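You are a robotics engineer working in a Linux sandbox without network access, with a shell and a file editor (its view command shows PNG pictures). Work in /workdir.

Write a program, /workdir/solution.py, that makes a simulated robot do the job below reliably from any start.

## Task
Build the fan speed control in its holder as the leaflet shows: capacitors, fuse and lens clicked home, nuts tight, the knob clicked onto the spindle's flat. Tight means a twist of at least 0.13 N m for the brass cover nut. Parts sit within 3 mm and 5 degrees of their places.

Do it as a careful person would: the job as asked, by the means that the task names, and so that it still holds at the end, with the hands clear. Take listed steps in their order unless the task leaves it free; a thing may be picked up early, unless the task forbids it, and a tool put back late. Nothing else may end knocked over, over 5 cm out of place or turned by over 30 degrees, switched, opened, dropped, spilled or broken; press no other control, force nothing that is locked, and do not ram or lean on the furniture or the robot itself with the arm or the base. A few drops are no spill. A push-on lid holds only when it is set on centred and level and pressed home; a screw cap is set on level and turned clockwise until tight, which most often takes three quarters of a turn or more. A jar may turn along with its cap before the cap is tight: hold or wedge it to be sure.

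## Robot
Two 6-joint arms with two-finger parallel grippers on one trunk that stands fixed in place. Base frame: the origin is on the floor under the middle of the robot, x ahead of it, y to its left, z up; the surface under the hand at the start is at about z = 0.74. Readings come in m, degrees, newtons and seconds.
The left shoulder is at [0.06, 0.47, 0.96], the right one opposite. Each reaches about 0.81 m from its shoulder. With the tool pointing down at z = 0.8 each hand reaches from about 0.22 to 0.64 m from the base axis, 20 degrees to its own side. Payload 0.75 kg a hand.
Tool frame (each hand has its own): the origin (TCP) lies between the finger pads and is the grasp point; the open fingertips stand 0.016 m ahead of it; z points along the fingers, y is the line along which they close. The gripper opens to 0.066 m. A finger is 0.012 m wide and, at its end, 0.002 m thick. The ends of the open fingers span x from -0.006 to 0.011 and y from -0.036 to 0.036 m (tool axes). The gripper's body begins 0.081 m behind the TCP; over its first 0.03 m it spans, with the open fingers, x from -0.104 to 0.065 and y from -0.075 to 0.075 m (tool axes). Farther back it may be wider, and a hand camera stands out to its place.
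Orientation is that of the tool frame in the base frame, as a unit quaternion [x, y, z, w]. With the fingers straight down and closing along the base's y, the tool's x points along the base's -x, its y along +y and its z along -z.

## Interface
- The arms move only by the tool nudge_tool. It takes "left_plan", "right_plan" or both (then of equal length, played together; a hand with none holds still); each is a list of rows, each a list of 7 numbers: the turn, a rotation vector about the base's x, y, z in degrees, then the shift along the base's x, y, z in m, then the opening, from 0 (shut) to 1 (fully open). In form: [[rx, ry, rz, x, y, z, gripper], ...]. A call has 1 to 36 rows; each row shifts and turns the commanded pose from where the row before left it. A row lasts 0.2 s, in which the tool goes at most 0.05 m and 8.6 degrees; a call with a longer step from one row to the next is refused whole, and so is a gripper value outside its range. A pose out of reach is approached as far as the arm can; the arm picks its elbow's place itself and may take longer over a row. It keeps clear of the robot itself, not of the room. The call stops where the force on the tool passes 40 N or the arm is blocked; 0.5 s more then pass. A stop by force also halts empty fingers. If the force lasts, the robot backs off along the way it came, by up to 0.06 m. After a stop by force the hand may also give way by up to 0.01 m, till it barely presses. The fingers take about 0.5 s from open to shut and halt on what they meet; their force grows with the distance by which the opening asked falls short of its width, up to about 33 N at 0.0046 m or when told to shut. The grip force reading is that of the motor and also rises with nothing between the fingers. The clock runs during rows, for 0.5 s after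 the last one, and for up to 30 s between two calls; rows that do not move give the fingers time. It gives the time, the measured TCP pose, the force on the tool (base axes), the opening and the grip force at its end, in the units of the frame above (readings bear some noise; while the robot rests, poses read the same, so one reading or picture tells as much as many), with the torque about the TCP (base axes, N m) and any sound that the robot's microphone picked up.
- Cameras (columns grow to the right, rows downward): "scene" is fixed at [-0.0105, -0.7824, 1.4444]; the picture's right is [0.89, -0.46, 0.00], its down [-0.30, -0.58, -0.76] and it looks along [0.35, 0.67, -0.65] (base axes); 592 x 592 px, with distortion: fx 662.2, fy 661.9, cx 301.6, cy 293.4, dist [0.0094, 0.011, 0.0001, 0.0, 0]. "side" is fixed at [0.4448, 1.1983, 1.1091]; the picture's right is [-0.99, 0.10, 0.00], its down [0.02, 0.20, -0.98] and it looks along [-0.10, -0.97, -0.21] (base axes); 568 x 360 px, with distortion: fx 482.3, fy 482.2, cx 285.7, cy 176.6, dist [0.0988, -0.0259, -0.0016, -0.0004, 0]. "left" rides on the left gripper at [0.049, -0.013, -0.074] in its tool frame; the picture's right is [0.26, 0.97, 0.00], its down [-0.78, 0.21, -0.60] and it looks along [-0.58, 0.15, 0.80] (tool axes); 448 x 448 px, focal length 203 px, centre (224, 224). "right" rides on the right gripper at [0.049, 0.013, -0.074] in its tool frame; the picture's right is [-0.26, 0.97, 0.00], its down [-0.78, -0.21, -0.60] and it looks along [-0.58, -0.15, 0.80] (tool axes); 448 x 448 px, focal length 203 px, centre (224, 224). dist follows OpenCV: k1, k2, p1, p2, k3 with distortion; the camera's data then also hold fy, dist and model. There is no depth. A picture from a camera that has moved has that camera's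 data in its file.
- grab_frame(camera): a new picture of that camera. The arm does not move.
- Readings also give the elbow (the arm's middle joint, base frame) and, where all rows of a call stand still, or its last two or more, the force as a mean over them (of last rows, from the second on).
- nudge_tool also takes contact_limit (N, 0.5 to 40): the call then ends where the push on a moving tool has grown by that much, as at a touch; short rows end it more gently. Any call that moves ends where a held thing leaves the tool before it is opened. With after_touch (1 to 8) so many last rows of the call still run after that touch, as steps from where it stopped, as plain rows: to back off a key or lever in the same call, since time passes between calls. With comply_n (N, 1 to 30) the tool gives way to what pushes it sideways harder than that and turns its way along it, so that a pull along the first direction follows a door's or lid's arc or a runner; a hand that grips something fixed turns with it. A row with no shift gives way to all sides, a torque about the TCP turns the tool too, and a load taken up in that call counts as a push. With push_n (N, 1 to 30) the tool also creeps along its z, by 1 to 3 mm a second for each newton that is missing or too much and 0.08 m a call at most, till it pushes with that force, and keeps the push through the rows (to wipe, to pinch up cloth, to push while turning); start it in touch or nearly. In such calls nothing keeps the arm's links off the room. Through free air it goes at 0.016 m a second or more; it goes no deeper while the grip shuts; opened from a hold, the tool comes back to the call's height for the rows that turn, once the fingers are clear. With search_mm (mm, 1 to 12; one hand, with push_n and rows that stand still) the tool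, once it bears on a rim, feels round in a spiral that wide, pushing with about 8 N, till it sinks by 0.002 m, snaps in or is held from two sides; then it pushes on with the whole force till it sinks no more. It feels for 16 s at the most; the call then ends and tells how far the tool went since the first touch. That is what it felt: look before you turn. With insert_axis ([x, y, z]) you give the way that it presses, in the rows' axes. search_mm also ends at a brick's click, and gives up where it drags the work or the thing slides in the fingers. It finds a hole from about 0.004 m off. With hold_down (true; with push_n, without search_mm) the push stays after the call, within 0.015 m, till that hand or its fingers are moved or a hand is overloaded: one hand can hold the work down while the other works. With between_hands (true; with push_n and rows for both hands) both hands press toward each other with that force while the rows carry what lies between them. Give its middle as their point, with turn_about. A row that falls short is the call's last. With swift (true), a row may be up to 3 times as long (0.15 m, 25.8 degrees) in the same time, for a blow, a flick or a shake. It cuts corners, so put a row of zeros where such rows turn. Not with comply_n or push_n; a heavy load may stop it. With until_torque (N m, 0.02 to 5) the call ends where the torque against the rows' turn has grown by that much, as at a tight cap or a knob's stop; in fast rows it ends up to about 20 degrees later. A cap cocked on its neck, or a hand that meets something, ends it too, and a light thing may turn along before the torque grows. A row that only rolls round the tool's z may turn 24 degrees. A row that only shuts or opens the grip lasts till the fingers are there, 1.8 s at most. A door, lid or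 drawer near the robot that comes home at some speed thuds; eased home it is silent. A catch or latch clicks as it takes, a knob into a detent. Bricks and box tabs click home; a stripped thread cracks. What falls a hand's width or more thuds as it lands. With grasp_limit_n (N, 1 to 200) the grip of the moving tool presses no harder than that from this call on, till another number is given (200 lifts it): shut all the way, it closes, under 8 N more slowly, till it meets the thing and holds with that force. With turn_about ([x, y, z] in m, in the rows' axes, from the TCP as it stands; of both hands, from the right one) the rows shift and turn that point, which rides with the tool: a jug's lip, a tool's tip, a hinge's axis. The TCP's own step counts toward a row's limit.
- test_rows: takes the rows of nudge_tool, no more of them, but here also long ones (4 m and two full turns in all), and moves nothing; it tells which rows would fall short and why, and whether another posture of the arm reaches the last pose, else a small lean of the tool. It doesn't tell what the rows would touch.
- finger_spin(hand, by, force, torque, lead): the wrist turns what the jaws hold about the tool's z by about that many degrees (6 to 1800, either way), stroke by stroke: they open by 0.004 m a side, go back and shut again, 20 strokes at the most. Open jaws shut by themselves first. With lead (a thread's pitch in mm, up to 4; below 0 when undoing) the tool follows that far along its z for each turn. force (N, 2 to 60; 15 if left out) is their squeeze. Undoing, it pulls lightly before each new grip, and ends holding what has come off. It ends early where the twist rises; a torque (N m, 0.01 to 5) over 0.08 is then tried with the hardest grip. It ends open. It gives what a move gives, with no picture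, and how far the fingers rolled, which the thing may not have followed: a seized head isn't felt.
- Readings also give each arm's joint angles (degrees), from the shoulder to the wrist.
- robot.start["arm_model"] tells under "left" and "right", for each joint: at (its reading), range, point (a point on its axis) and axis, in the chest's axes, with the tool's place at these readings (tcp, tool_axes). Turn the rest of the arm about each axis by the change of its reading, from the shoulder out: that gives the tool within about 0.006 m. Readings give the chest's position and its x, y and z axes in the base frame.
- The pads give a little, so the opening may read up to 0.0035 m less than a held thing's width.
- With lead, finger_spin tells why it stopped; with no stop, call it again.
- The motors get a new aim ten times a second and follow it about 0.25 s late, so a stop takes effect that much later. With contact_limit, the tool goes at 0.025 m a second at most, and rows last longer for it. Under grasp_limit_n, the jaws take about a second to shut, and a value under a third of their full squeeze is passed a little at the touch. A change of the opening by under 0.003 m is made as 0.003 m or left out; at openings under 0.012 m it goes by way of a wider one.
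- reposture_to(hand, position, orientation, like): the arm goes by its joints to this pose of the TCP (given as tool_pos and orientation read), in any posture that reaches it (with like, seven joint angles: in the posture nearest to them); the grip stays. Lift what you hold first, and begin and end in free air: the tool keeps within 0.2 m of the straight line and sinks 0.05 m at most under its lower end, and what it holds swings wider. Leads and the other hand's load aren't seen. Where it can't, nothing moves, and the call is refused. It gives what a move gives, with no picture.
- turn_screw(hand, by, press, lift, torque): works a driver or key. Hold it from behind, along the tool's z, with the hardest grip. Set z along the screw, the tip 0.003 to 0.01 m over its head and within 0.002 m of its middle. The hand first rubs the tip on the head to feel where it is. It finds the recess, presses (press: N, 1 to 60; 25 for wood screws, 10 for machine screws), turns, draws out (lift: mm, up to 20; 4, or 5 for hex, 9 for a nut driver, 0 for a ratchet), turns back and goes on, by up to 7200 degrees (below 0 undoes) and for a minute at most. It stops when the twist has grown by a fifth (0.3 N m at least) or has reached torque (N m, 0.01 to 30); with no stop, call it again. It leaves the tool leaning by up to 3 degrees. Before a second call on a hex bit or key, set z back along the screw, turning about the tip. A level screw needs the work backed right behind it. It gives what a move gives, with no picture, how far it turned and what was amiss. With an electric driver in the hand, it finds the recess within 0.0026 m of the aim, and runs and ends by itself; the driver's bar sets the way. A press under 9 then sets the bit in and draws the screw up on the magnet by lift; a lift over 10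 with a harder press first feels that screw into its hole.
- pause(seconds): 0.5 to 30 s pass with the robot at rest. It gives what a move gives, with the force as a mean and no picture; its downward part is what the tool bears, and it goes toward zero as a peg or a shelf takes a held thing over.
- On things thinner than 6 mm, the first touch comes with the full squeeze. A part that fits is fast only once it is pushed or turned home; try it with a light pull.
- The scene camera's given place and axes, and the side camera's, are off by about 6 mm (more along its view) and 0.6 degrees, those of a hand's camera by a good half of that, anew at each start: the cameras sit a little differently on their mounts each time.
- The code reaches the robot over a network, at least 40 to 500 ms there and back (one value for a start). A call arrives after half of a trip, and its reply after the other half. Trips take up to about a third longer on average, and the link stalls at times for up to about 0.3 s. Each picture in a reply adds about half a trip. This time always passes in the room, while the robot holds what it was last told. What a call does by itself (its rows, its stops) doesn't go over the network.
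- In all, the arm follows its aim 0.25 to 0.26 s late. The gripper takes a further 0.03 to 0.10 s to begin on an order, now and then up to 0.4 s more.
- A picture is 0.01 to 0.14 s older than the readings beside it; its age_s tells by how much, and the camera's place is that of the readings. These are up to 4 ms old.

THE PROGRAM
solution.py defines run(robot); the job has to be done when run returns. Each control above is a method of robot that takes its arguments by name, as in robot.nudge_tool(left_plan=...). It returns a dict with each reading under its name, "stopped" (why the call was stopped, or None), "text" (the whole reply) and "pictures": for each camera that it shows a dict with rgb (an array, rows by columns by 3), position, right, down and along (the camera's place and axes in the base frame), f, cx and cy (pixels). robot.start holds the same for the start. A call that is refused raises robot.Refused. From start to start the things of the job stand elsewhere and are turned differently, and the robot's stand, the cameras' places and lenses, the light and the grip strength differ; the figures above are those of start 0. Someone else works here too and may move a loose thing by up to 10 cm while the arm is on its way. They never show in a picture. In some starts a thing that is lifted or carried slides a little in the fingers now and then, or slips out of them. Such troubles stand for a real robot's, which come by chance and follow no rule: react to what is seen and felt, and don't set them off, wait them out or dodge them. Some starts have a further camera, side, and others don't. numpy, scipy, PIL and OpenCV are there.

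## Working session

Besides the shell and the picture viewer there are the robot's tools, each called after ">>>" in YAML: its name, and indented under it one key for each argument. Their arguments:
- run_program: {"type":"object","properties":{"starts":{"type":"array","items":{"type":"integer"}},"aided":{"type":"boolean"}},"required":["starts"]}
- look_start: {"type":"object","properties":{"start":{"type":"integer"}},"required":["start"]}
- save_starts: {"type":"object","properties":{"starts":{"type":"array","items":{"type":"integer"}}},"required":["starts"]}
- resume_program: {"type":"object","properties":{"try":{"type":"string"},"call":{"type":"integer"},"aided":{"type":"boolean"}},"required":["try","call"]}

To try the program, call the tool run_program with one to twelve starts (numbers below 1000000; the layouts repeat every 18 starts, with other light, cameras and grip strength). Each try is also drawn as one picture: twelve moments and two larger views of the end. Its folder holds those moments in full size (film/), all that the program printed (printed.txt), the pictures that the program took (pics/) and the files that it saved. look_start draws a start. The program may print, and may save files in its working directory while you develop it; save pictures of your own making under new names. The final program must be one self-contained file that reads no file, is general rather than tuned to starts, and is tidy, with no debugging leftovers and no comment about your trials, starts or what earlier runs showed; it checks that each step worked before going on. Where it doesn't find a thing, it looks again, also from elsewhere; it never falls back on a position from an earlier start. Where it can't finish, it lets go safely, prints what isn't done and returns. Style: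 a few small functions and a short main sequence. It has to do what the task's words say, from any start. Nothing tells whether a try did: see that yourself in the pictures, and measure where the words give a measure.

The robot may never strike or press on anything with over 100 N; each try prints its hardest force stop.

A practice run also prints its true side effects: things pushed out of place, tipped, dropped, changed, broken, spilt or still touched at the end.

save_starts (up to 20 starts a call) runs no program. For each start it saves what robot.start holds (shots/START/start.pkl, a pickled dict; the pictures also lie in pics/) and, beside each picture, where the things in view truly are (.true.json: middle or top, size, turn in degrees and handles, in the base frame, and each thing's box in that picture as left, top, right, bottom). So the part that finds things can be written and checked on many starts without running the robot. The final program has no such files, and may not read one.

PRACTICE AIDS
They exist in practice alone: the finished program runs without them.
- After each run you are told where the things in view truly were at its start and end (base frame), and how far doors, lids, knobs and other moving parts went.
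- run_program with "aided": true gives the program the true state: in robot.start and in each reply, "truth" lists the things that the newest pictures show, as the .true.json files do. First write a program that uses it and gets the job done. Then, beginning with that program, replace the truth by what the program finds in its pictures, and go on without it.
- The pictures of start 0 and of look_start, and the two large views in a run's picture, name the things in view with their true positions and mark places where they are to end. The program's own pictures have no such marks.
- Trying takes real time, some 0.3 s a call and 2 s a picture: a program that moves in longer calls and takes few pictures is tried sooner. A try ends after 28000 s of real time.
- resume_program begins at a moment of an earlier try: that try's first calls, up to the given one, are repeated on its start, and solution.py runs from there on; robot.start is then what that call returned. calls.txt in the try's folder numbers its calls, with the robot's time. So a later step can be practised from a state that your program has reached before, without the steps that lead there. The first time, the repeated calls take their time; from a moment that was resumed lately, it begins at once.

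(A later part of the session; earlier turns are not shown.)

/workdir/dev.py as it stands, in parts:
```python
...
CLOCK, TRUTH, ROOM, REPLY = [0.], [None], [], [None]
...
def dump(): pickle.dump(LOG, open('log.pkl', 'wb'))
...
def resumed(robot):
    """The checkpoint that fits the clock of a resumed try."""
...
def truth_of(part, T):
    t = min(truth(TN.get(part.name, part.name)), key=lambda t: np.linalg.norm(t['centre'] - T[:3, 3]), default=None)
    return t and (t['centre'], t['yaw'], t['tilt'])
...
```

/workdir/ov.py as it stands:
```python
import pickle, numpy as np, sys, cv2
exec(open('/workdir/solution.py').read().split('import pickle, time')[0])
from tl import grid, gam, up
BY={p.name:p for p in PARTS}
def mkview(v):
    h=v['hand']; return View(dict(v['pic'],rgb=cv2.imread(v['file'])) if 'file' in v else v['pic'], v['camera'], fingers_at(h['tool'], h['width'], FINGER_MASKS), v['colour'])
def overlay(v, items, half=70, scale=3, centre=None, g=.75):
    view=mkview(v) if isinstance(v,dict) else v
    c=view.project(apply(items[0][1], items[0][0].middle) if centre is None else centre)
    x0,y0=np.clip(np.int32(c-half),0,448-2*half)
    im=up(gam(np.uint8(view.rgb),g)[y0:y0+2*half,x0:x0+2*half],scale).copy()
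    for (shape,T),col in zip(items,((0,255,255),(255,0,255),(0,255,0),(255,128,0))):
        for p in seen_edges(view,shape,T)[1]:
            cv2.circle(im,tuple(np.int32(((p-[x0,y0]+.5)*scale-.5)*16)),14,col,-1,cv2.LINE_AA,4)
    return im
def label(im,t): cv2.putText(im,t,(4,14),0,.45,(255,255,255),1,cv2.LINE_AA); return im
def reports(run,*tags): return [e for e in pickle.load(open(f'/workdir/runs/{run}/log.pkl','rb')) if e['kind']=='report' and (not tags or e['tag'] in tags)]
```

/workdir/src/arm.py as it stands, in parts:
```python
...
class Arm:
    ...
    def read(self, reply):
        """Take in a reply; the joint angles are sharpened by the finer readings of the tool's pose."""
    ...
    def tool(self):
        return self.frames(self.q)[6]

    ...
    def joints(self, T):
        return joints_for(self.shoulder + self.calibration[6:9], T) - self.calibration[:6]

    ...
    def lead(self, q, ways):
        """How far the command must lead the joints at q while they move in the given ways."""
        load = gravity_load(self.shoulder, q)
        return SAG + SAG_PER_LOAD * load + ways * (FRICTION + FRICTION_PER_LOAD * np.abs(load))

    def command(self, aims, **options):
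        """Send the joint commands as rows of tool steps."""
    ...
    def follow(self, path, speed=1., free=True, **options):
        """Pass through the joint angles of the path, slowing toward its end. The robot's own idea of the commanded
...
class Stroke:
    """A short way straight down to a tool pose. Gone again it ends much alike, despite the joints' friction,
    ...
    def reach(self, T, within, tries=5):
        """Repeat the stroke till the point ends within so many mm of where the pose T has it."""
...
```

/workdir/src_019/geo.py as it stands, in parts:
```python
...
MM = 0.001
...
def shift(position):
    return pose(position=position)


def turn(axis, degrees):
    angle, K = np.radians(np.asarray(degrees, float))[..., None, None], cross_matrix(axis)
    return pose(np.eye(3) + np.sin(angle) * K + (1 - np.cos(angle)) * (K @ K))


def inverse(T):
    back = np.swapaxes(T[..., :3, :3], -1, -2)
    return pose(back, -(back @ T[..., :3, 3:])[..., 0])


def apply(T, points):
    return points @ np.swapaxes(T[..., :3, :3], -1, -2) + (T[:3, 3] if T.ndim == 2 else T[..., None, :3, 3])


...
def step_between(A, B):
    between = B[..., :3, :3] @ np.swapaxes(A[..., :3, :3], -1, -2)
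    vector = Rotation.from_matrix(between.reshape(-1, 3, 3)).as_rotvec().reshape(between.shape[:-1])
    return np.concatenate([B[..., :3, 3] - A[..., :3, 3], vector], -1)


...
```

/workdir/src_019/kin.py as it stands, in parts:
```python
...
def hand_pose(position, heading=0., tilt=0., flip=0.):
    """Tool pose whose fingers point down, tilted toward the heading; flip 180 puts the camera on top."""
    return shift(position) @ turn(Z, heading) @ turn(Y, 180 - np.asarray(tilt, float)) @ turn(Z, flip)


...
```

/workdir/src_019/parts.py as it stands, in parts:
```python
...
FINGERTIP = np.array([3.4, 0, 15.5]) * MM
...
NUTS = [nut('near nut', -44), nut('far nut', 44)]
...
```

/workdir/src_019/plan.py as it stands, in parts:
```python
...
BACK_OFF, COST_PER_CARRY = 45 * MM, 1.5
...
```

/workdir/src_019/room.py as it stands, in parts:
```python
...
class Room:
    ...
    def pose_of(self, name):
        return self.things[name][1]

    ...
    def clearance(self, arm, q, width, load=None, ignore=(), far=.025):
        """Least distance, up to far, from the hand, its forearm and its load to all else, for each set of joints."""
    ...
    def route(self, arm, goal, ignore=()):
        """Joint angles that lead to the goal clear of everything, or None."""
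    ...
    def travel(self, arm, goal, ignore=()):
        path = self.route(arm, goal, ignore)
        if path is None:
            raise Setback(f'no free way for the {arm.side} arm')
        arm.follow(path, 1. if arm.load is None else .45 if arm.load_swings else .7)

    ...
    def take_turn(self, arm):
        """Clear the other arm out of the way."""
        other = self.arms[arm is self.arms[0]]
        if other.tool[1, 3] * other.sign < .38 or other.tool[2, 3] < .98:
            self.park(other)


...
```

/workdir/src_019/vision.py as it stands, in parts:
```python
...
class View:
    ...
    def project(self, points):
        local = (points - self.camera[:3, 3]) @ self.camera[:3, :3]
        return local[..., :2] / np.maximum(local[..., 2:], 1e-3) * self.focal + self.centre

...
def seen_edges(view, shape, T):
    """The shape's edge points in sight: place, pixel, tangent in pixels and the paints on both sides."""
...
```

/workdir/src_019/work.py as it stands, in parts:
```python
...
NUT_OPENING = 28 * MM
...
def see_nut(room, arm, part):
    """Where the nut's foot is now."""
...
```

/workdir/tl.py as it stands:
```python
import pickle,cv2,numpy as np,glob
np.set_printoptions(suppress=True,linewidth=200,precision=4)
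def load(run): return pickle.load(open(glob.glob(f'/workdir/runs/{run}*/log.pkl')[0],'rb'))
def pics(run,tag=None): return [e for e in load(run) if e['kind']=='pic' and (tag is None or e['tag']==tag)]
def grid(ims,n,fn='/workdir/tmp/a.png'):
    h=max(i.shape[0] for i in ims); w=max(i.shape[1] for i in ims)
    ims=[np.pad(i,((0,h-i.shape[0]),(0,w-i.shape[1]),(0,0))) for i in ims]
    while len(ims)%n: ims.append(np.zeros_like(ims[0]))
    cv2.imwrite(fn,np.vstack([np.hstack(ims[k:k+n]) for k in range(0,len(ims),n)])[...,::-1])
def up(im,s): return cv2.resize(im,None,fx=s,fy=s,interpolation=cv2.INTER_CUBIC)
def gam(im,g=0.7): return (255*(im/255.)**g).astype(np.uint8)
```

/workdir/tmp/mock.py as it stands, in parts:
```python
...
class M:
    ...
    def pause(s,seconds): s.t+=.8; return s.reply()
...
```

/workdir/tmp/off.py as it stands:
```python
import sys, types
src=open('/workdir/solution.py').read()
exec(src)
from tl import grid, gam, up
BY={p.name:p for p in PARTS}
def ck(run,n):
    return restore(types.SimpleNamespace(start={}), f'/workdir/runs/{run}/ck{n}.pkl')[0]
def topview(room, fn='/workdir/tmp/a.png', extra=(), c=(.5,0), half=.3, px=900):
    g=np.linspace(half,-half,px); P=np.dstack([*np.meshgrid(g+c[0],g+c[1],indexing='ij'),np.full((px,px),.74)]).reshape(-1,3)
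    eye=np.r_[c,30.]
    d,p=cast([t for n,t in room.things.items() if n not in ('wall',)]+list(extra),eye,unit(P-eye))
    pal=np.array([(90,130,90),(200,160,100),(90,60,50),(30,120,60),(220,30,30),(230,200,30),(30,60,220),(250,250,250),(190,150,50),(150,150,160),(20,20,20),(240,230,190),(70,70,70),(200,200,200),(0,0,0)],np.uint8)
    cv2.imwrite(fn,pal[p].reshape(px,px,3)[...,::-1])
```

```bash
cd /workdir && cat > x_nut.py <<'E'

def yaw_of(A, B): return np.degrees(step_between(A, B)[5])
def nutyaw(arm, part, foot):
    arm.robot.grab_frame(camera=arm.side); return truth_of(part, shift(foot))[1]
def abrupt(arm, foot, degrees, rows, preload=0):
    start = arm.tool
    q = arm.joints(shift(foot - preload * MM * Z) @ turn(Z, np.linspace(0, degrees, rows + 1)[1:]) @ shift(-foot) @ start)
    d = q[-1] - arm.q; arm.ways = np.where(np.abs(d) > .04, np.sign(d), arm.ways)
    arm.command(q + arm.lead(q, arm.ways))
    ms, qs = [arm.torque[2]], [arm.q[5]]
    return ms, qs
def more(arm, ms, qs, n=3):
    for _ in range(n):
        arm.read(arm.robot.pause(seconds=.5)); ms.append(arm.torque[2]); qs.append(arm.q[5])
    return np.array(ms), np.array(qs) - arm.aim[5]
def run(robot):
    room, tag = resumed(robot)
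    try:
        part = NUTS[0]; arm = room.arms[1]
        foot = room.pose_of(part.name)[:3, 3]
        T = hand_pose(foot + 18 * MM * Z, -45) @ shift(4 * MM * Z - FINGERTIP * [0, 1, 1]); print(arm.joints(T), arm.joints(shift(18 * MM * Z) @ T))
        arm.opening = NUT_OPENING
        room.travel(arm, arm.joints(hand_pose(foot + 18 * MM * Z, -45, 15) @ shift(-55 * MM * Z)))
        arm.follow([arm.joints(shift(16 * MM * Z) @ T)], .3)
        foot = see_nut(room, arm, part); T = hand_pose(foot + 18 * MM * Z, -45) @ shift(4 * MM * Z - FINGERTIP * [0, 1, 1])
        Stroke(arm, T, FINGERTIP).reach(T, (1, 1, 2))
        for grip in (0, 0, 1, 1, 1):
            if grip: arm.grip(0)
            print('ABRUPT', grip, *more(arm, *abrupt(arm, foot, -24, 4)), arm.force, nutyaw(arm, part, foot), flush=True)
            arm.grip(NUT_OPENING); arm.follow([arm.joints(T)])
        for torque in (.1, .13, .17, .25):
            if torque != .1: arm.follow([arm.joints(T)], .5)
            r = arm.robot.finger_spin(hand=arm.side, by=60, torque=torque, lead=1); arm.read(r); arm.aim = arm.q
            print('SPIN', torque, [l for l in r['text'].split('\n') if not l.startswith(('left_', 'right_', 'chest'))], arm.q, arm.width, nutyaw(arm, part, foot), flush=True)
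            arm.grip(NUT_OPENING)
        Stroke(arm, T, FINGERTIP).reach(T, (1, 1, 2), 3)
        arm.grip(0)
        for k in range(3):
            print('UNDO', *more(arm, *abrupt(arm, foot, 24, 4), 1), nutyaw(arm, part, foot), flush=True)
        arm.grip(NUT_OPENING); arm.grip(0)
        for k in range(14):
            print('REDO', *more(arm, *abrupt(arm, foot, -7, 1), 0), nutyaw(arm, part, foot), flush=True)
        arm.grip(NUT_OPENING)
    except Exception: traceback.print_exc(file=__import__('sys').stdout)
    dump(); print(' ' * 2500)
E
./mk dev.py x_nut.py; ./py - <<'E'
exec(open('tmp/off.py').read())
room=ck('019_start2',1028); part=NUTS[0]; arm=room.arms[1]; foot=room.pose_of(part.name)[:3,3]
T = hand_pose(foot + 18 * MM * Z, -45) @ shift(4 * MM * Z - FINGERTIP * [0, 1, 1]); print(arm.joints(T), arm.joints(shift(16 * MM * Z) @ T))
arm.opening=NUT_OPENING; g=arm.joints(hand_pose(foot + 18 * MM * Z, -45, 15) @ shift(-55 * MM * Z)); print(g, room.route(arm,g) is not None, room.clearance(arm,np.linspace(g,arm.joints(shift(16 * MM * Z) @ T),6),NUT_OPENING))
E
```

```text
2086 solution.py
[-45.6495  64.5082  27.0558  -1.8352  88.9959  -2.4562] [-45.6495  64.4781  24.0593  -1.8352  92.0224  -2.4562]
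[-45.7644  41.2609  65.0499  -1.5202  59.2518  -2.6999] True [0.025  0.025  0.0209 0.016  0.0117 0.0086]
```

>>> resume_program:
  try: "019_start2"
  call: 1028
  aided: true

```text
start 2: the program ran to its end; ended at 2829 s after 1 calls; force stops 0; side effects: none; picture: runs/022_start2/film.png
truly, at the start (base frame, m): white contact disc middle [0.401, -0.059, 0.744], turned -154.0 degrees; wiper spindle middle [0.398, -0.123, 0.769], turned 37.0 degrees; pressure spring middle [0.503, -0.377, 0.748], turned 73.0 degrees; cream cover middle [0.516, 0.289, 0.763], turned -93.0 degrees; red film capacitor middle [0.374, 0.15, 0.745], turned -137.0 degrees; yellow film capacitor middle [0.436, -0.388, 0.746], turned 21.0 degrees; blue film capacitor middle [0.356, -0.34, 0.747], turned 91.0 degrees; porcelain fuse carrier middle [0.5, -0.14, 0.758], turned -153.0 degrees; brass cover nut middle [0.425, 0.01, 0.749], turned 41.0 degrees; brass cover nut middle [0.58, -0.123, 0.749], turned -22.0 degrees; red lamp lens middle [0.404, -0.236, 0.747], turned -100.0 degrees; black pointer knob middle [0.571, -0.377, 0.749], turned 36.0 degrees; speed control base middle [0.515, 0.03, 0.779], turned -90.0 degrees; speed control parts board middle [0.49, -0.235, 0.751], turned -90.0 degrees; speed control leaflet middle [0.671, 0.03, 0.887], turned -90.0 degrees
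truly, at the end (base frame, m): wiper spindle middle [0.522, -0.007, 0.791], turned -86.0 degrees; cream cover middle [0.514, 0.031, 0.783], turned -90.0 degrees; brass cover nut middle [0.559, 0.038, 0.815], turned -100.0 degrees; brass cover nut middle [0.471, 0.039, 0.81], turned 170.0 degrees; red lamp lens middle [0.404, -0.236, 0.747], turned -100.0 degrees; black pointer knob middle [0.571, -0.377, 0.749], turned 36.0 degrees; speed control base middle [0.515, 0.03, 0.779], turned -90.0 degrees; speed control leaflet middle [0.675, 0.03, 0.887], turned -89.0 degrees; speed control parts board middle [0.489, -0.235, 0.751], turned -90.0 degrees
```

```bash
cd /workdir; grep -v -E "stroke " runs/$(ls -t runs | head -1)/printed.txt | cut -c1-720 | sed 's/  */ /g'
```

```text
resumed /workdir/runs/019_start2/ck1028.pkl
[-45.65 64.51 27.06 -1.84 89. -2.46] [-45.65 64.53 23.58 -1.84 92.45 -2.46]
Traceback (most recent call last):
 File "solution.py", line 2064, in run
 room.travel(arm, arm.joints(hand_pose(foot + 18 * MM * Z, -45, 15) @ shift(-55 * MM * Z)))
 ~~~~~~~~~~~^^^^^^^^^^^^^^^^^^^^^^^^^^^^^^^^^^^^^^^^^^^^^^^^^^^^^^^^^^^^^^^^^^^^^^^^^^^^^^^
 File "solution.py", line 937, in travel
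 arm.follow(path, 1. if arm.load is None else .45 if arm.load_swings else .7)
 ~~~~~~~~~~^^^^^^^^^^^^^^^^^^^^^^^^^^^^^^^^^^^^^^^^^^^^^^^^^^^^^^^^^^^^^^^^^^
 File "solution.py", line 727, in follow
 self.command([*aims, aims[-1]], **options)
 ~~~~~~~~~~~~^^^^^^^^^^^^^^^^^^^^^^^^^^^^^^
 File "solution.py", line 1991, in _cm
 _command(self, aims, **o); LOG[-1].update(aim=self.aim, sent=True, load=self.load is not None)
 ~~~~~~~~^^^^^^^^^^^^^^^^^
 File "solution.py", line 709, in command
 raise Setback(f'the {self.side} arm met with trouble: {self.trouble}')
<run_path>.Setback: the left arm met with trouble: left hand out of reach, approached as far as the arm can
 
```

```bash
cd /workdir && ./py - <<'E'
exec(open('tmp/off.py').read())
room=ck('019_start2',1028); part=NUTS[0]; arm=room.arms[1]; foot=room.pose_of(part.name)[:3,3]
print(arm.q,arm.aim)
arm.opening=NUT_OPENING; g=arm.joints(hand_pose(foot + 18 * MM * Z, -45, 15) @ shift(-55 * MM * Z)); print(room.route(arm,g)[::2])
L=pickle.load(open('runs/022_start2/log.pkl','rb'))
for e in L: print(e.get('q'),e.get('aim'),e.get('F'))
E
cat runs/022_start2/calls.txt | tail -3; grep -c . runs/022_start2/calls.txt
```

```text
[-14.6515 -26.1494 122.92    -1.9962  84.0584  -1.0457] [-14.0915 -26.8676 122.7532  -2.1019  84.0242  -0.0793]
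[[-14.6515 -26.1494 122.92    -1.9962  84.0584  -1.0457]
 [-16.0657 -23.0853 120.2895  -1.9746  82.9308  -1.1208]
 [-17.48   -20.0212 117.6591  -1.9529  81.8032  -1.196 ]
 [-18.8942 -16.9571 115.0286  -1.9313  80.6757  -1.2712]
 [-20.3084 -13.893  112.3982  -1.9097  79.5481  -1.3464]
 [-21.7226 -10.8289 109.7677  -1.888   78.4205  -1.4216]
 [-23.1369  -7.7648 107.1372  -1.8664  77.293   -1.4968]
 [-24.5511  -4.7007 104.5068  -1.8447  76.1654  -1.572 ]
 [-25.9653  -1.6366 101.8763  -1.8231  75.0378  -1.6472]
 [-27.3795   1.4275  99.2459  -1.8015  73.9102  -1.7224]
 [-28.7937   4.4916  96.6154  -1.7798  72.7827  -1.7976]
 [-30.208    7.5557  93.9849  -1.7582  71.6551  -1.8728]
 [-31.6222  10.6198  91.3545  -1.7365  70.5275  -1.9479]
 [-33.0364  13.6839  88.724   -1.7149  69.4     -2.0231]
 [-34.4506  16.748   86.0935  -1.6933  68.2724  -2.0983]
 [-35.8649  19.8121  83.4631  -1.6716  67.1448  -2.1735]
 [-37.2791  22.8763  80.8326  -1.65    66.0172  -2.2487]
 [-38.6933  25.9404  78.2022  -1.6284  64.8897  -2.3239]
 [-40.1075  29.0045  75.5717  -1.6067  63.7621  -2.3991]
 [-41.5217  32.0686  72.9412  -1.5851  62.6345  -2.4743]
 [-42.936   35.1327  70.3108  -1.5634  61.507   -2.5495]
 [-44.3502  38.1968  67.6803  -1.5418  60.3794  -2.6247]
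 [-45.7644  41.2609  65.0499  -1.5202  59.2518  -2.6999]]
[-43.1318  36.9939  68.4592  -1.1179  61.0746  -3.1925] [-14.0915 -26.8676 122.7532  -2.1019  84.0242  -0.0793] [-7.  11.   2.8]
1027 2824.3 s nudge_tool
1028 2824.5 s grab_frame
1029 2828.7 s nudge_tool
1029
```

```bash
cd /workdir && sed -i 's/^        arm.opening = NUT_OPENING$/        room.take_turn(arm); arm.opening = NUT_OPENING/' x_nut.py && ./mk dev.py x_nut.py
```

```text
2086 solution.py
```

>>> resume_program:
  try: "019_start2"
  call: 1028
  aided: true

```text
start 2: the program ran to its end; ended at 2991 s after 96 calls; force stops 0; side effects: none; picture: runs/023_start2/film.png
truly, at the start (base frame, m): white contact disc middle [0.401, -0.059, 0.744], turned -154.0 degrees; wiper spindle middle [0.398, -0.123, 0.769], turned 37.0 degrees; pressure spring middle [0.503, -0.377, 0.748], turned 73.0 degrees; cream cover middle [0.516, 0.289, 0.763], turned -93.0 degrees; red film capacitor middle [0.374, 0.15, 0.745], turned -137.0 degrees; yellow film capacitor middle [0.436, -0.388, 0.746], turned 21.0 degrees; blue film capacitor middle [0.356, -0.34, 0.747], turned 91.0 degrees; porcelain fuse carrier middle [0.5, -0.14, 0.758], turned -153.0 degrees; brass cover nut middle [0.425, 0.01, 0.749], turned 41.0 degrees; brass cover nut middle [0.58, -0.123, 0.749], turned -22.0 degrees; red lamp lens middle [0.404, -0.236, 0.747], turned -100.0 degrees; black pointer knob middle [0.571, -0.377, 0.749], turned 36.0 degrees; speed control base middle [0.515, 0.03, 0.779], turned -90.0 degrees; speed control parts board middle [0.49, -0.235, 0.751], turned -90.0 degrees; speed control leaflet middle [0.671, 0.03, 0.887], turned -90.0 degrees
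truly, at the end (base frame, m): wiper spindle middle [0.521, -0.008, 0.794], turned -85.0 degrees; cream cover middle [0.512, 0.03, 0.787], turned -90.0 degrees; brass cover nut middle [0.559, 0.038, 0.815], turned -99.0 degrees; brass cover nut middle [0.471, 0.038, 0.816], turned 155.0 degrees; red lamp lens middle [0.404, -0.236, 0.747], turned -100.0 degrees; black pointer knob middle [0.571, -0.377, 0.749], turned 36.0 degrees; speed control base middle [0.513, 0.03, 0.783], turned -90.0 degrees; speed control leaflet middle [0.675, 0.03, 0.887], turned -89.0 degrees; speed control parts board middle [0.489, -0.235, 0.751], turned -90.0 degrees
```

```bash
cd /workdir; grep -v -E "stroke \[" runs/$(ls -t runs | head -1)/printed.txt | cut -c1-720 | sed 's/  */ /g'
```

```text
resumed /workdir/runs/019_start2/ck1028.pkl
[-45.65 64.51 27.06 -1.84 89. -2.46] [-45.65 64.53 23.58 -1.84 92.45 -2.46]
 2840 nut 0.64 -1.18 ([0.471, 0.039, 0.81], 170.0, 0)
ABRUPT 0 [0.07 0.07 0.11 0.09] [-0.86 -0.76 -0.76 -0.76] [-6.8 6. 0.7] 170.0
ABRUPT 0 [0.09 0.1 0.07 0.09] [-1. -0.81 -0.81 -0.81] [ 9.5 -11.3 -2.3] 170.0
ABRUPT 1 [0.19 0.2 0.16 0.17] [-1.24 -1.06 -1. -1. ] [ 6.9 -7.7 3.4] 170.0
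ABRUPT 1 [0.22 0.18 0.16 0.19] [-1.29 -1.23 -1.23 -1.23] [-7.4 6.5 2.9] 170.0
ABRUPT 1 [0.11 0.1 0.09 0.1 ] [-0.88 -0.66 -0.65 -0.66] [-10.3 9. -5.5] 152.0
 new key strokes 2
 new key fingers rolled 26.0
 2922 STOPPED the twist at the wrist rose to the torque asked for
SPIN 0.1 ['clock: 2921.5', 'fingers rolled: 26.0', 'strokes: 2', 'stopped: the twist at the wrist rose to the torque asked for'] [-45.6 64.92 24.92 -1.6 90.32 49.1 ] 0.0278 153.0
 2931 STOPPED the jaws are shut, and hold nothing
SPIN 0.13 ['clock: 2930.9', 'fingers rolled: 0.0', 'strokes: 0', 'stopped: the jaws are shut, and hold nothing'] [-45.8 63.71 23.39 -0.59 91.67 -3.33] 0.0 153.0
SPIN 0.17 ['clock: 2941.9', 'fingers rolled: 60.0', 'strokes: 1'] [-45.41 63.22 28.88 -2.1 87.66 57.59] 0.027 152.0
 2952 STOPPED the jaws are shut, and hold nothing
SPIN 0.25 ['clock: 2951.7', 'fingers rolled: 0.0', 'strokes: 0', 'stopped: the jaws are shut, and hold nothing'] [-46.11 69.14 14.6 0.66 95.77 -2.99] 0.0 152.0
UNDO [-0.19 -0.13] [0.58 0.42] 155.0
UNDO [-0.29 -0.19] [0.61 0.24] 155.0
UNDO [-0.34 -0.16] [0.73 0.41] 156.0
REDO [0.16] [-1.04] 154.0
REDO [0.24] [-1.08] 154.0
REDO [0.24] [-0.93] 153.0
REDO [0.15] [-0.38] 153.0
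REDO [0.2] [-0.93] 153.0
REDO [0.22] [-0.99] 153.0
REDO [0.1] [-0.42] 154.0
REDO [0.02] [-0.46] 155.0
 new key stopped in row 1 (left hand) the held thing left the tool; the commanded pose is now the measured one
 2990 STOPPED stopped in row 1 (left hand): the held thing left the tool; the commanded pose is now the measured one
Traceback (most recent call last):
 File "solution.py", line 2083, in run
 print('REDO', *more(arm, *abrupt(arm, foot, -7, 1), 0), nutyaw(arm, part, foot), flush=True)
 ~~~~~~^^^^^^^^^^^^^^^^^^
 File "solution.py", line 2050, in abrupt
 arm.command(q + arm.lead(q, arm.ways))
 ~~~~~~~~~~~^^^^^^^^^^^^^^^^^^^^^^^^^^^
 File "solution.py", line 1991, in _cm
 _command(self, aims, **o); LOG[-1].update(aim=self.aim, sent=True, load=self.load is not None)
 ~~~~~~~~^^^^^^^^^^^^^^^^^
 File "solution.py", line 709, in command
 raise Setback(f'the {self.side} arm met with trouble: {self.trouble}')
<run_path>.Setback: the left arm met with trouble: stopped in row 1 (left hand): the held thing left the tool; the commanded pose is now the measured one
 
```

```bash
cd /workdir && cat > tmp/n4.py <<'E'
import pickle,sys,numpy as np
for run in sys.argv[1:]:
    L=pickle.load(open(f'runs/{run}/log.pkl','rb'))
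    seq={}
    for e in L:
        if e['kind']=='report' and e['tag']=='nut' and e['words'][3]:
            seq.setdefault(round(e['T'][0,3]*25),[]).append(e['words'][3][1])
    for k,y in seq.items():
        d=-((np.diff(y)+180)%360-180); print(run,k,'total %.0f'%d.sum(),np.int32(d[max(0,np.argmax((np.abs(d)<6)&(np.arange(len(d))>8))-3):]).tolist())
E
./py tmp/n4.py 019_start{1,2,5,6,10,11,14,17} 017_start{12,16,4,8}; ./py - <<'E'
import pickle,numpy as np
np.set_printoptions(suppress=True,linewidth=200,precision=2)
L=pickle.load(open('runs/023_start2/log.pkl','rb'))
for e in L:
    if e['kind']=='move' and e.get('sent') and 2850<e['t']<2922 : print('%.1f'%e['t'],e['T'][:3,3]*1e3,e['q'],'%.1f'%(e['w']*1e3),e['F'],e['M'])
E
```

```text
019_start1 13 total 2194 [127, 126, 111, 1, 4]
019_start1 15 total 2202 [63, 54, 7, 1, 1, 2, 1, 1, 1, 1, 1, 0, 2, 1, 1, 0]
019_start2 12 total 2200 [146, 128, 10, 2, 3, 2, 2, 2, 1]
019_start2 14 total 2214 [95, 92, 24, 2, 2, 1, 1, 1, 1, 1, 0, 1, 1, 1, 0, 1, 1, 0, 0, 0, 1, 1, 0, 1, 1, 0, 1, 1, 0, 1, 1, 0]
019_start5 11 total 2204 [144, 143, 21, 3, 3, 1, 2, 1, 1, 2, 1, 1]
019_start5 13 total 2189 [0, 146, 146, 147, 147, 147, 144, 143, 146, 147, 146, 144, 142, 143, 148, 147, 6]
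2851.0 [463.09  45.81 828.67] [-45.44  62.9   29.88  -2.    87.18  -2.74] 27.8 [-2.2  2.5 -1.2] [-0.01 -0.11  0.07]
2854.3 [463.99  43.8  830.15] [-45.45  63.07  29.29  -2.19  87.12  -2.74] 27.8 [ 3.4 -4.2  0.8] [ 0.08 -0.01  0.08]
2857.6 [463.6   45.33 823.08] [-45.43  63.54  29.69  -2.01  86.76  -2.73] 27.8 [ 5.6 -6.1  0.5] [0.13 0.01 0.09]
2859.1 [462.42  47.2  815.44] [-45.37  64.28  29.68  -2.07  86.87  20.87] 27.8 [-8.9  9.2  1.1] [ 0.   -0.06  0.07]
2864.5 [462.8   47.22 815.45] [-45.34  64.32  29.59  -2.07  86.86  20.98] 27.8 [-7.2  6.4  1.2] [ 0.   -0.07  0.07]
2866.6 [461.5   46.8  814.39] [-45.65  64.89  28.66  -1.51  87.65  -2.78] 27.8 [ 6.3 -5.5  0.8] [ 0.07  0.01 -0.1 ]
2868.2 [461.69  47.   814.69] [-45.86  64.25  29.89  -0.8   86.77  20.61] 27.8 [ 12.5 -12.4  -2.9] [0.05 0.02 0.09]
2873.5 [461.22  47.17 815.49] [-45.87  63.97  30.3   -0.84  86.64  20.79] 27.8 [10.4 -9.7 -2. ] [ 0.1  -0.02  0.1 ]
2875.6 [462.79  44.94 824.03] [-45.51  65.38  25.85  -2.04  89.66  -2.73] 27.8 [-10.5  10.2  -0.5] [-0.03 -0.08 -0.09]
2877.1 [462.89  45.02 824.14] [-45.48  65.45  25.7   -2.08  89.77  -2.78] 16.6 [-9.9  9.5  1. ] [ 0.03 -0.17 -0.06]
2878.6 [462.45  45.77 823.77] [-45.62  64.87  26.91  -1.61  89.14  20.32] 16.6 [ 8.6 -9.   4.7] [0.05 0.05 0.19]
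2884.6 [461.06  46.99 817.46] [-45.63  65.09  27.69  -1.62  88.69  20.56] 27.8 [-2.3  2.3 -1.5] [-0.09 -0.01  0.  ]
2886.8 [462.32  45.   831.87] [-45.58  63.5   28.09  -1.9   88.68  -2.93] 27.8 [-2.3  2.7 -2.1] [-0.08 -0.05 -0.06]
2888.3 [463.85  44.77 835.38] [-45.5   63.5   27.42  -1.89  89.02  -2.95] 16.3 [-2.3  2.8 -4.2] [-0.03 -0.07 -0.08]
2889.9 [463.5   44.7  834.05] [-45.47  63.76  27.16  -2.06  89.18  20.21] 16.6 [ 1.6 -2.5  5.2] [ 0.05 -0.08  0.22]
2895.4 [463.04  44.97 832.06] [-45.49  63.99  27.08  -2.02  89.26  20.61] 28.5 [0.5 0.2 1.1] [-0.02  0.08  0.07]
2897.5 [461.4   50.04 813.19] [-45.48  64.41  29.87  -1.39  87.36  -2.92] 28.5 [ 8.6 -9.2  3.4] [ 0.03  0.07 -0.14]
2899.1 [459.23  48.7  813.54] [-45.65  65.11  28.41  -1.6   88.61  -3.01] 14.4 [-9.3  9.5  0.6] [-0.15 -0.04 -0.12]
2900.6 [462.01  49.55 821.5 ] [-45.52  65.22  26.66  -1.24  90.03  20.46] 14.4 [-11.7  11.4  -5.9] [0.09 0.2  0.11]
2906.2 [465.1   47.42 822.44] [-45.47  65.22  26.48  -1.18  89.17  20.77] 27.8 [  8.7 -10.7  -1.2] [0.03 0.06 0.09]
2908.3 [465.73  42.57 837.21] [-45.51  64.54  25.01  -1.91  89.98  -2.7 ] 27.8 [-5.1  5.1 -1.2] [-0.05 -0.06 -0.1 ]Traceback (most recent call last):
  File "/workdir/tmp/n4.py", line 9, in <module>
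    d=-((np.diff(y)+180)%360-180); print(run,k,'total %.0f'%d.sum(),np.int32(d[max(0,np.argmax((np.abs(d)<6)&(np.arange(len(d))>8))-3):]).tolist())
                                                                                     ~~~~~~~~~^^^^^^^^^^^^^^^^^^^^^^^^^^^^^^^^^^^^^
    return _wrapfunc(a, 'argmax', axis=axis, out=out, **kwds)
    return bound(*args, **kwds)
ValueError: attempt to get argmax of an empty sequence
```

```bash
cd /workdir && cat > x_nut.py <<'E'

def nutyaw(arm, part, foot):
    arm.robot.grab_frame(camera=arm.side); return truth_of(part, shift(foot))[1]
def pull(arm, foot, degrees, rows, preload=0):
    start = arm.tool
    q = arm.joints(shift(foot - preload * MM * Z) @ turn(Z, np.linspace(0, degrees, rows + 1)[1:]) @ shift(-foot) @ start)
    d = q[-1] - arm.q; arm.ways = np.where(np.abs(d) > .04, np.sign(d), arm.ways)
    arm.command(q + arm.lead(q, arm.ways))
    return arm.torque[2] + np.cross(arm.tool[:3, 3] - foot, arm.force)[2]
def run(robot):
    room, tag = resumed(robot)
    try:
        part = NUTS[0]; arm = room.arms[1]
        foot = room.pose_of(part.name)[:3, 3]
        at_ = lambda depth, h=-25, x=3.4: hand_pose(foot + 18 * MM * Z, h, 20) @ shift(depth * MM * Z - np.array([x, 0, 15.5]) * MM)
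        room.take_turn(arm); arm.opening = NUT_OPENING
        room.travel(arm, arm.joints(at_(4) @ shift(-BACK_OFF * Z)))
        foot = see_nut(room, arm, part); print(arm.joints(at_(4)), arm.joints(at_(14)))
        for grip, depth, pre, rows in ((0, 4, 0, 3), (1, 4, 3, 3), (1, 4, 0, 3), (1, 8, 0, 3), (1, 8, 0, 3), (1, 12, 0, 3), (1, 12, 0, 3), (1, 15, 0, 3), (1, 15, 0, 2), (0, 15, 0, 3), (1, 1, 0, 3)):
            T = at_(depth)
            Stroke(arm, T, FINGERTIP).reach(T, (1.3, 1.3, 1.5), 4)
            if grip: arm.grip(0)
            gf = REPLY[0][arm.side + '_grasp_force']; w = arm.width * 1e3; c = apply(inverse(arm.tool), foot + 18 * MM * Z) * 1e3
            ms = [pull(arm, foot, -16, rows, pre * (k == 0)) for k in range(3)]
            print('PULL', grip, 'depth', depth, 'pre', pre, 'gf', gf, 'w %.1f' % w, c, np.array(ms), arm.force, apply(inverse(arm.tool), foot + 18 * MM * Z) * 1e3, 'yaw', nutyaw(arm, part, foot), flush=True)
            arm.grip(NUT_OPENING); arm.follow(arm.joints(np.array([at_(depth, h) for h in (-60, -45, -35, -25)])))
    except Exception: traceback.print_exc(file=__import__('sys').stdout)
    dump(); print(' ' * 2500)
E
./mk dev.py x_nut.py; grep -h -i -E "grasp_force|grip force| gf " runs/0[01]*/printed.txt | head -8 | cut -c1-200
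```

```text
2069 solution.py
left_grasp_force: 0.1
right_grasp_force: 0.1
```

>>> resume_program:
  try: "019_start2"
  call: 1028
  aided: true

```text
start 2: the program ran to its end; ended at 3068 s after 122 calls; force stops 0; side effects: none; picture: runs/024_start2/film.png
truly, at the start (base frame, m): white contact disc middle [0.401, -0.059, 0.744], turned -154.0 degrees; wiper spindle middle [0.398, -0.123, 0.769], turned 37.0 degrees; pressure spring middle [0.503, -0.377, 0.748], turned 73.0 degrees; cream cover middle [0.516, 0.289, 0.763], turned -93.0 degrees; red film capacitor middle [0.374, 0.15, 0.745], turned -137.0 degrees; yellow film capacitor middle [0.436, -0.388, 0.746], turned 21.0 degrees; blue film capacitor middle [0.356, -0.34, 0.747], turned 91.0 degrees; porcelain fuse carrier middle [0.5, -0.14, 0.758], turned -153.0 degrees; brass cover nut middle [0.425, 0.01, 0.749], turned 41.0 degrees; brass cover nut middle [0.58, -0.123, 0.749], turned -22.0 degrees; red lamp lens middle [0.404, -0.236, 0.747], turned -100.0 degrees; black pointer knob middle [0.571, -0.377, 0.749], turned 36.0 degrees; speed control base middle [0.515, 0.03, 0.779], turned -90.0 degrees; speed control parts board middle [0.49, -0.235, 0.751], turned -90.0 degrees; speed control leaflet middle [0.671, 0.03, 0.887], turned -90.0 degrees
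truly, at the end (base frame, m): wiper spindle middle [0.522, -0.007, 0.791], turned -87.0 degrees; cream cover middle [0.514, 0.031, 0.783], turned -91.0 degrees; brass cover nut middle [0.559, 0.038, 0.815], turned -100.0 degrees; brass cover nut middle [0.471, 0.039, 0.81], turned 63.0 degrees; red lamp lens middle [0.404, -0.236, 0.747], turned -100.0 degrees; black pointer knob middle [0.571, -0.377, 0.749], turned 36.0 degrees; speed control base middle [0.515, 0.03, 0.779], turned -91.0 degrees; speed control leaflet middle [0.675, 0.03, 0.887], turned -89.0 degrees; speed control parts board middle [0.489, -0.235, 0.751], turned -90.0 degrees
```

```bash
cd /workdir; grep -v -E "stroke \[" runs/$(ls -t runs | head -1)/printed.txt | cut -c1-320 | sed 's/  */ /g'
```

```text
resumed /workdir/runs/019_start2/ck1028.pkl
 2835 nut 0.63 -0.39 ([0.471, 0.039, 0.81], 170.0, 0)
[-48.2 45.19 67.14 8.47 50.23 -30.46] [-48.05 46.67 66.23 8.5 49.64 -30.42]
PULL 0 depth 4 pre 0 gf 0.0 w 27.8 [ 4.64 -0.39 11.75] [0.03 0.06 0.06] [-8.3 6.4 1.2] [ 3.45 -0.52 8.7 ] yaw 170.0
PULL 1 depth 4 pre 3 gf 25.0 w 16.3 [ 4.64 0.78 11.63] [0.18 0.19 0.16] [-8.1 6.6 0.2] [ 3.82 -0.16 11.65] yaw 169.0
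PULL 1 depth 4 pre 0 gf 25.5 w 16.3 [ 3.79 0.32 11.16] [0.22 0.21 0.21] [-7.7 6.3 1.6] [ 3.49 -0.09 11.38] yaw 169.0
PULL 1 depth 8 pre 0 gf 25.0 w 16.3 [5.07 0.37 9.23] [0.2 0.18 0.21] [-8.3 6.5 -0.2] [ 2.84 -0.22 10.16] yaw 168.0
PULL 1 depth 8 pre 0 gf 25.5 w 16.3 [3.34 0.05 6.69] [0.19 0.16 0.27] [-7.8 6.2 1.7] [ 3.57 -0.09 6.72] yaw 168.0
PULL 1 depth 12 pre 0 gf 25.4 w 16.3 [2.32 0.21 2.7 ] [0.22 0.16 0.23] [-7.6 5.5 1.9] [ 3.83 -0.31 2.17] yaw 167.0
PULL 1 depth 12 pre 0 gf 24.8 w 16.3 [ 2.61 -0.14 1.12] [0.27 0.15 0.17] [-8.5 6.6 2. ] [ 3.17 -0.19 -0.21] yaw 139.0
PULL 1 depth 15 pre 0 gf 25.4 w 14.8 [ 3.02 -0.33 -0.53] [0.19 0.2 0.27] [-9.3 5.6 2. ] [ 2.62 -0.33 -0.45] yaw 95.0
PULL 1 depth 15 pre 0 gf 25.1 w 15.2 [ 2.35 0.05 -0.3 ] [0.22 0.28 0.31] [-8.1 4.9 1. ] [ 1.9 -0.2 -0.34] yaw 54.0
PULL 0 depth 15 pre 0 gf 0.0 w 28.1 [ 3.66 -1.09 1.32] [0.01 0.08 0.13] [-6.6 6.2 0.8] [ 2.51 -4.5 0.31] yaw 57.0
PULL 1 depth 1 pre 0 gf 24.7 w 16.6 [ 2.32 0.3 13.14] [0.19 0.21 0.22] [-8.9 6.2 0.9] [ 5.59 -0.16 11.59] yaw 63.0
 
```

```bash
cd /workdir && w(){ awk -v a=$2 -v b=$3 '$1+0>=a && $1+0<=b' runs/019_start$1/printed.txt | grep -v -E "stroke|assembly" | cut -c1-170 | sed 's/  */ /g'; }; w 1 1440 1880; echo; w 9 1114 1600; echo; w 7 1549 1900; grep "find spring" runs/019_start*/printed.txt | cut -c10-
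```

```text
 1440 placed spindle [0.76 0.76 0.45 0.66 0.76 0.76 0.66] [ 0.22 0. 1.45 -0.13 0.24 1.58] ([0.572, -0.008, 0.791], -89.0, 0)
 1440 off spindle 0.44 1.42 1.6
 1440 CK 504 done spindle
 1461 inspect spring 3 0.31 0.02
 1476 find spring [(0.58, 0.25), (0.58, 0.25)]
 1510 inspect spring 3 0.49 0.23
 1510 off spring 115.31 -38.26 89.98
 1510 aside spring right 12.6 h72 t37 low
 1521 approach spring 0.52 [-0.65 -1.66 -0.16 -0. 0. 0.37]
 1530 gripped 11.2 12.6
 1533 load spring 2 [0.37 0.46 0.69] [-1.91 0.2 -1.67 0.06 12.41 0.04]
 1533 SETBACK the spring has turned in the fingers
 1533 CK 533 setback
 1547 put [-0.46 1. 1.23 0.28 0.02 0.03]
 1568 inspect spring 3 0.41 0.25
 1580 find spring [(0.53, 0.27)]
 1600 inspect spring 3 0.42 0.25
 1600 off spring 221.74 -36.69 0.13
 1600 carry spring right 12.6 h-38 t30 low h45 t30 low True
 1617 approach spring 0.39 [-1.42 1.9 -0.1 -0. 0. 0.03]
 1629 gripped 18.6 12.6
 1631 SETBACK the fingers missed the spring
 1631 CK 568 setback
 1646 inspect spring 3 0.45 0.21
 1646 off spring 223.07 -36.67 0.1
 1646 carry spring right 12.6 h-36 t38 top h15 t38 top True
 1657 approach spring 0.38 [ 0.61 -0.46 0.01 0. 0. -0.01]
 1675 gripped 18.8 12.6
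 1678 SETBACK the fingers missed the spring
 1678 CK 585 setback
 1688 inspect spring 3 0.4 0.16
 1701 find spring [(0.53, 0.31)]
 1718 inspect spring 3 0.42 0.16
 1768 find spring [(0.59, 0.25)]
 1799 inspect spring 3 0.47 0.27
 1799 off spring 222.39 -38.23 89.78
 1799 carry spring right 12.6 h89 t30 top h15 t60 low True
 1810 approach spring 0.52 [-0. -0.17 -0.02 0. -0. 0.07]
 1823 gripped 11.2 12.6
 1826 load spring 1 [0.5 0.51 0.62] [ 0.61 0.17 0.32 0.01 -0. 0.03]
 1835 load spring 0 [0.5 0.5 0.56] [-0. 0. -0. 0. 0. -0.]
 1846 load spring 0 [0.54 0.53 0.55] [-0. 0. -0. 0. 0. -0.]
 1851 peck [0. 0.] [-0.26 -0.47 35.83 0.14 0.96 -0.1 ] [-3. -3.8 2. ]
 1853 lowered 12.1 28.5 [-2.2 -2.1 1.7]
 1855 lowered 19.2 19.57 [-3.1 -3.7 3.8]
 1857 lowered 26.3 13.35 [-3.8 -4.9 3.8]
 1859 lowered 33.4 7.65 [-1.6 -0.7 3.6]
 1861 lowered 40.5 2.36 [-2.5 -1.4 3. ]
 1863 lowered 45.1 1.62 [-2.7 -3.8 6.2]
 1865 press 5 1.43 [-3. -3.1 8.8]
 1878 placed spring [0.58 0.47 0.27] [-0.15 0.36 -2.29 1.91 -0.27 -0.78] ([0.565, -0.009, 0.786], 174.0, 180)
 1878 off spring 0.21 -2.29 1.93
 1878 CK 677 done spring

 1114 placed spindle [0.78 0.77 0.53 0.7 0.78 0.78 0.71] [ 0.23 -0.18 1.17 -0.15 -0.13 -0.17] ([0.571, 0.042, 0.791], -90.0, 0)
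 1114 off spindle 0.21 1.18 0.26
 1114 CK 397 done spindle
 1134 inspect spring 3 0.52 0.53
 1134 off spring 294.28 -36.67 0.24
 1134 carry spring right 12.6 h-9 t45 low h45 t45 low True
 1147 approach spring 0.46 [-2.7 0.15 -0.3 -0. -0. -0.04]
 1163 gripped 11.2 12.6
 1166 load spring 2 [0.44 0.5 0.72] [ -4.83 0.02 3.3 -0.04 -48.36 0.01]
 1166 SETBACK the spring has turned in the fingers
 1166 CK 413 setback
 1184 put [-0.36 -0.08 2.97 0.16 -0.33 -0.11]
 1200 inspect spring 3 0.48 0.29
 1200 off spring 224.41 -36.68 0.14
 1200 carry spring right 12.6 h-22 t37 top h60 t38 top True
 1212 approach spring 0.52 [ 0.1 -0.11 0.01 0. 0. -0. ]
 1231 gripped 11.2 12.6
 1234 load spring 1 [0.54 0.55 0.66] [ 2.07 -0.1 1.04 -0.04 0. -0.02]
 1252 load spring 0 [0.5 0.57 0.66] [ 0. 0. 0. 0. -0. 0.]
 1264 load spring 0 [0.54 0.48 0.64] [-0. 0. -0. 0. -0. 0.]
 1270 peck [0. 0.] [ 0.54 3.52 45.71 1.11 -0.2 0.34] [0.8 0.2 8.4]
 1275 peck [-0. 0.] [-0.13 2.2 45.35 0.8 -0.05 0.24] [4.9 4.6 8.7]
 1280 peck [ 0. -0.] [-0.51 0.63 45.48 0.23 0.15 0.1 ] [-7.2 -6.9 8.1]
 1282 press 5 43.05 [-5.4 -4.5 8.9]
 1290 peck [0.43 0.56] [-0.71 1.37 43.54 0.39 0.04 0.14] [-2.9 -0.3 7.7]
 1292 lowered 12.1 43.15 [-7.8 -6.2 9.4]
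 1294 press 5 42.27 [-5. -3.9 12.1]
 1302 peck [-0.89 -0.16] [-0.94 0.69 42.78 0.24 0.21 0.07] [7.2 6.3 7.5]
 1304 lowered 12.1 42.57 [-3.6 -2.3 9.2]
 1306 press 5 42.39 [ 1.9 1.8 10.6]
 1314 peck [ 0.93 -0.59] [ 0.56 -1.41 42.78 -0.52 0.08 -0.14] [-4.2 -3.5 6. ]
 1316 lowered 12.1 41.86 [7.1 5.6 9.2]
 1318 press 5 38.6 [-1.9 -0.5 10.2]
 1326 peck [-0.34 1.26] [-2.19 -0.7 38.43 -0.2 0.81 0.16] [-7.4 -6.3 5.6]
 1328 lowered 12.1 37.8 [3.5 2.3 8.7]
 1330 press 5 37.18 [1. 0.4 9.6]
 1338 peck [-0.69 -1.33] [-3.22 -5.59 28.8 -1.5 1.51 -0.01] [-6.4 -6. 1.1]
 1340 lowered 12.1 25.45 [1.5 0.5 3.1]
 1342 lowered 19.2 13.04 [-10.9 -10.4 2.8]
 1345 lowered 26.3 8.38 [-4.7 -5.2 2.5]
 1347 lowered 33.4 3.0 [-9.7 -9.1 4.9]
 1349 lowered 40.5 0.88 [-0.6 -2.3 6. ]
 1351 lowered 45.1 0.24 [-1.1 -3.5 9.3]
 1353 press 5 0.05 [-11. -11.7 11. ]
 1368 placed spring [0.4 0.51 0.34] [-0.7 2.63 18.18 0.24 0.03 0.03] ([0.557, 0.021, 0.777], 49.0, 0)
 1368 off spring 2.69 18.18 0.24
 1368 SETBACK the spring does not sit right
 1368 CK 481 setback
 1395 inspect spring 3 0.63 0.15
 1425 find spring []
 1477 find spring []
 1477 SETBACK the spring is not to be seen
 1477 CK 530 setback
 1539 find spring [(0.63, 0.15)]
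 1571 inspect spring 3 0.59 0.19
 1571 SETBACK the spring is not to be seen

 1549 placed spindle [0.72 0.72 0.53 0.61 0.72 0.71 0.69] [ 0.77 0.37 0.39 -0.28 0.31 -0.53] ([0.572, -0.008, 0.791], -90.0, 0)
 1549 off spindle 1.03 0.35 0.68
 1549 CK 514 done spindle
 1600 find spring []
 1600 SETBACK the spring is not to be seen
 1600 CK 547 setback
 1675 find spring [(0.46, 0.13)]
 1719 inspect spring 3 0.31 -0.09
 1719 SETBACK the spring is not to be seen
 1719 CK 588 setback
 1774 find spring []
 1774 SETBACK the spring is not to be seen
 1774 CK 621 setback
 1837 find spring [(0.54, 0.15)]
 1867 inspect spring 3 0.23 -0.03
 1867 SETBACK the spring is not to be seen
start1/printed.txt:  169 find spring [(0.48, 0.22), (0.51, 0.18)]
start1/printed.txt: 1476 find spring [(0.58, 0.25), (0.58, 0.25)]
start1/printed.txt: 1580 find spring [(0.53, 0.27)]
start1/printed.txt: 1701 find spring [(0.53, 0.31)]
start1/printed.txt: 1768 find spring [(0.59, 0.25)]
start10/printed.txt:  184 find spring [(0.63, 0.51)]
start11/printed.txt:  198 find spring [(0.64, 0.45)]
start13/printed.txt:  178 find spring [(0.52, 0.52)]
start14/printed.txt:  199 find spring [(0.7, 0.45)]
start15/printed.txt:  196 find spring [(0.5, 0.51)]
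start17/printed.txt:  188 find spring [(0.62, 0.46)]
start2/printed.txt:  200 find spring [(0.66, 0.22), (0.52, 0.26)]
start5/printed.txt:  185 find spring [(0.5, 0.55)]
start5/printed.txt: 1209 find spring [(0.55, 0.49)]
start6/printed.txt:  172 find spring [(0.64, 0.39)]
start7/printed.txt:  168 find spring []
start7/printed.txt: 1600 find spring []
start7/printed.txt: 1675 find spring [(0.46, 0.13)]
start7/printed.txt: 1774 find spring []
start7/printed.txt: 1837 find spring [(0.54, 0.15)]
start9/printed.txt:  174 find spring [(0.61, 0.51)]
start9/printed.txt: 1425 find spring []
start9/printed.txt: 1477 find spring []
start9/printed.txt: 1539 find spring [(0.63, 0.15)]
```

```bash
cd /workdir && ./mk dev.py && cat > tmp/v1.py <<'E'
exec(open('ov.py').read())
ims=[]
for run,t0,t1 in (('019_start1',1440,1840),('019_start9',1114,1600),('019_start7',1549,1900)):
    for e in reports(run,'inspect','load','approach'):
        if t0<e['t']<=t1 and e.get('part')=='spring':
            for v in e['views'][-2:]:
                view=mkview(v); c=view.project(apply(e['T'],BY['spring'].shape.middle))
                x0,y0=np.clip(np.int32(c-28),0,448-56)
                im=up(gam(np.uint8(view.rgb),.75)[y0:y0+56,x0:x0+56],2.5).copy()
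                for p in seen_edges(view,BY['spring'].shape,e['T'])[1][::2]: cv2.circle(im,tuple(np.int32(((p-[x0,y0]+.5)*2.5-.5))),0,(0,255,255),-1)
                ims.append(label(im,'%s %s %d'%(run[9:],e['tag'][:3],e['t'])))
grid(ims,9)
E
./py tmp/v1.py
```

```text
2041 solution.py
```

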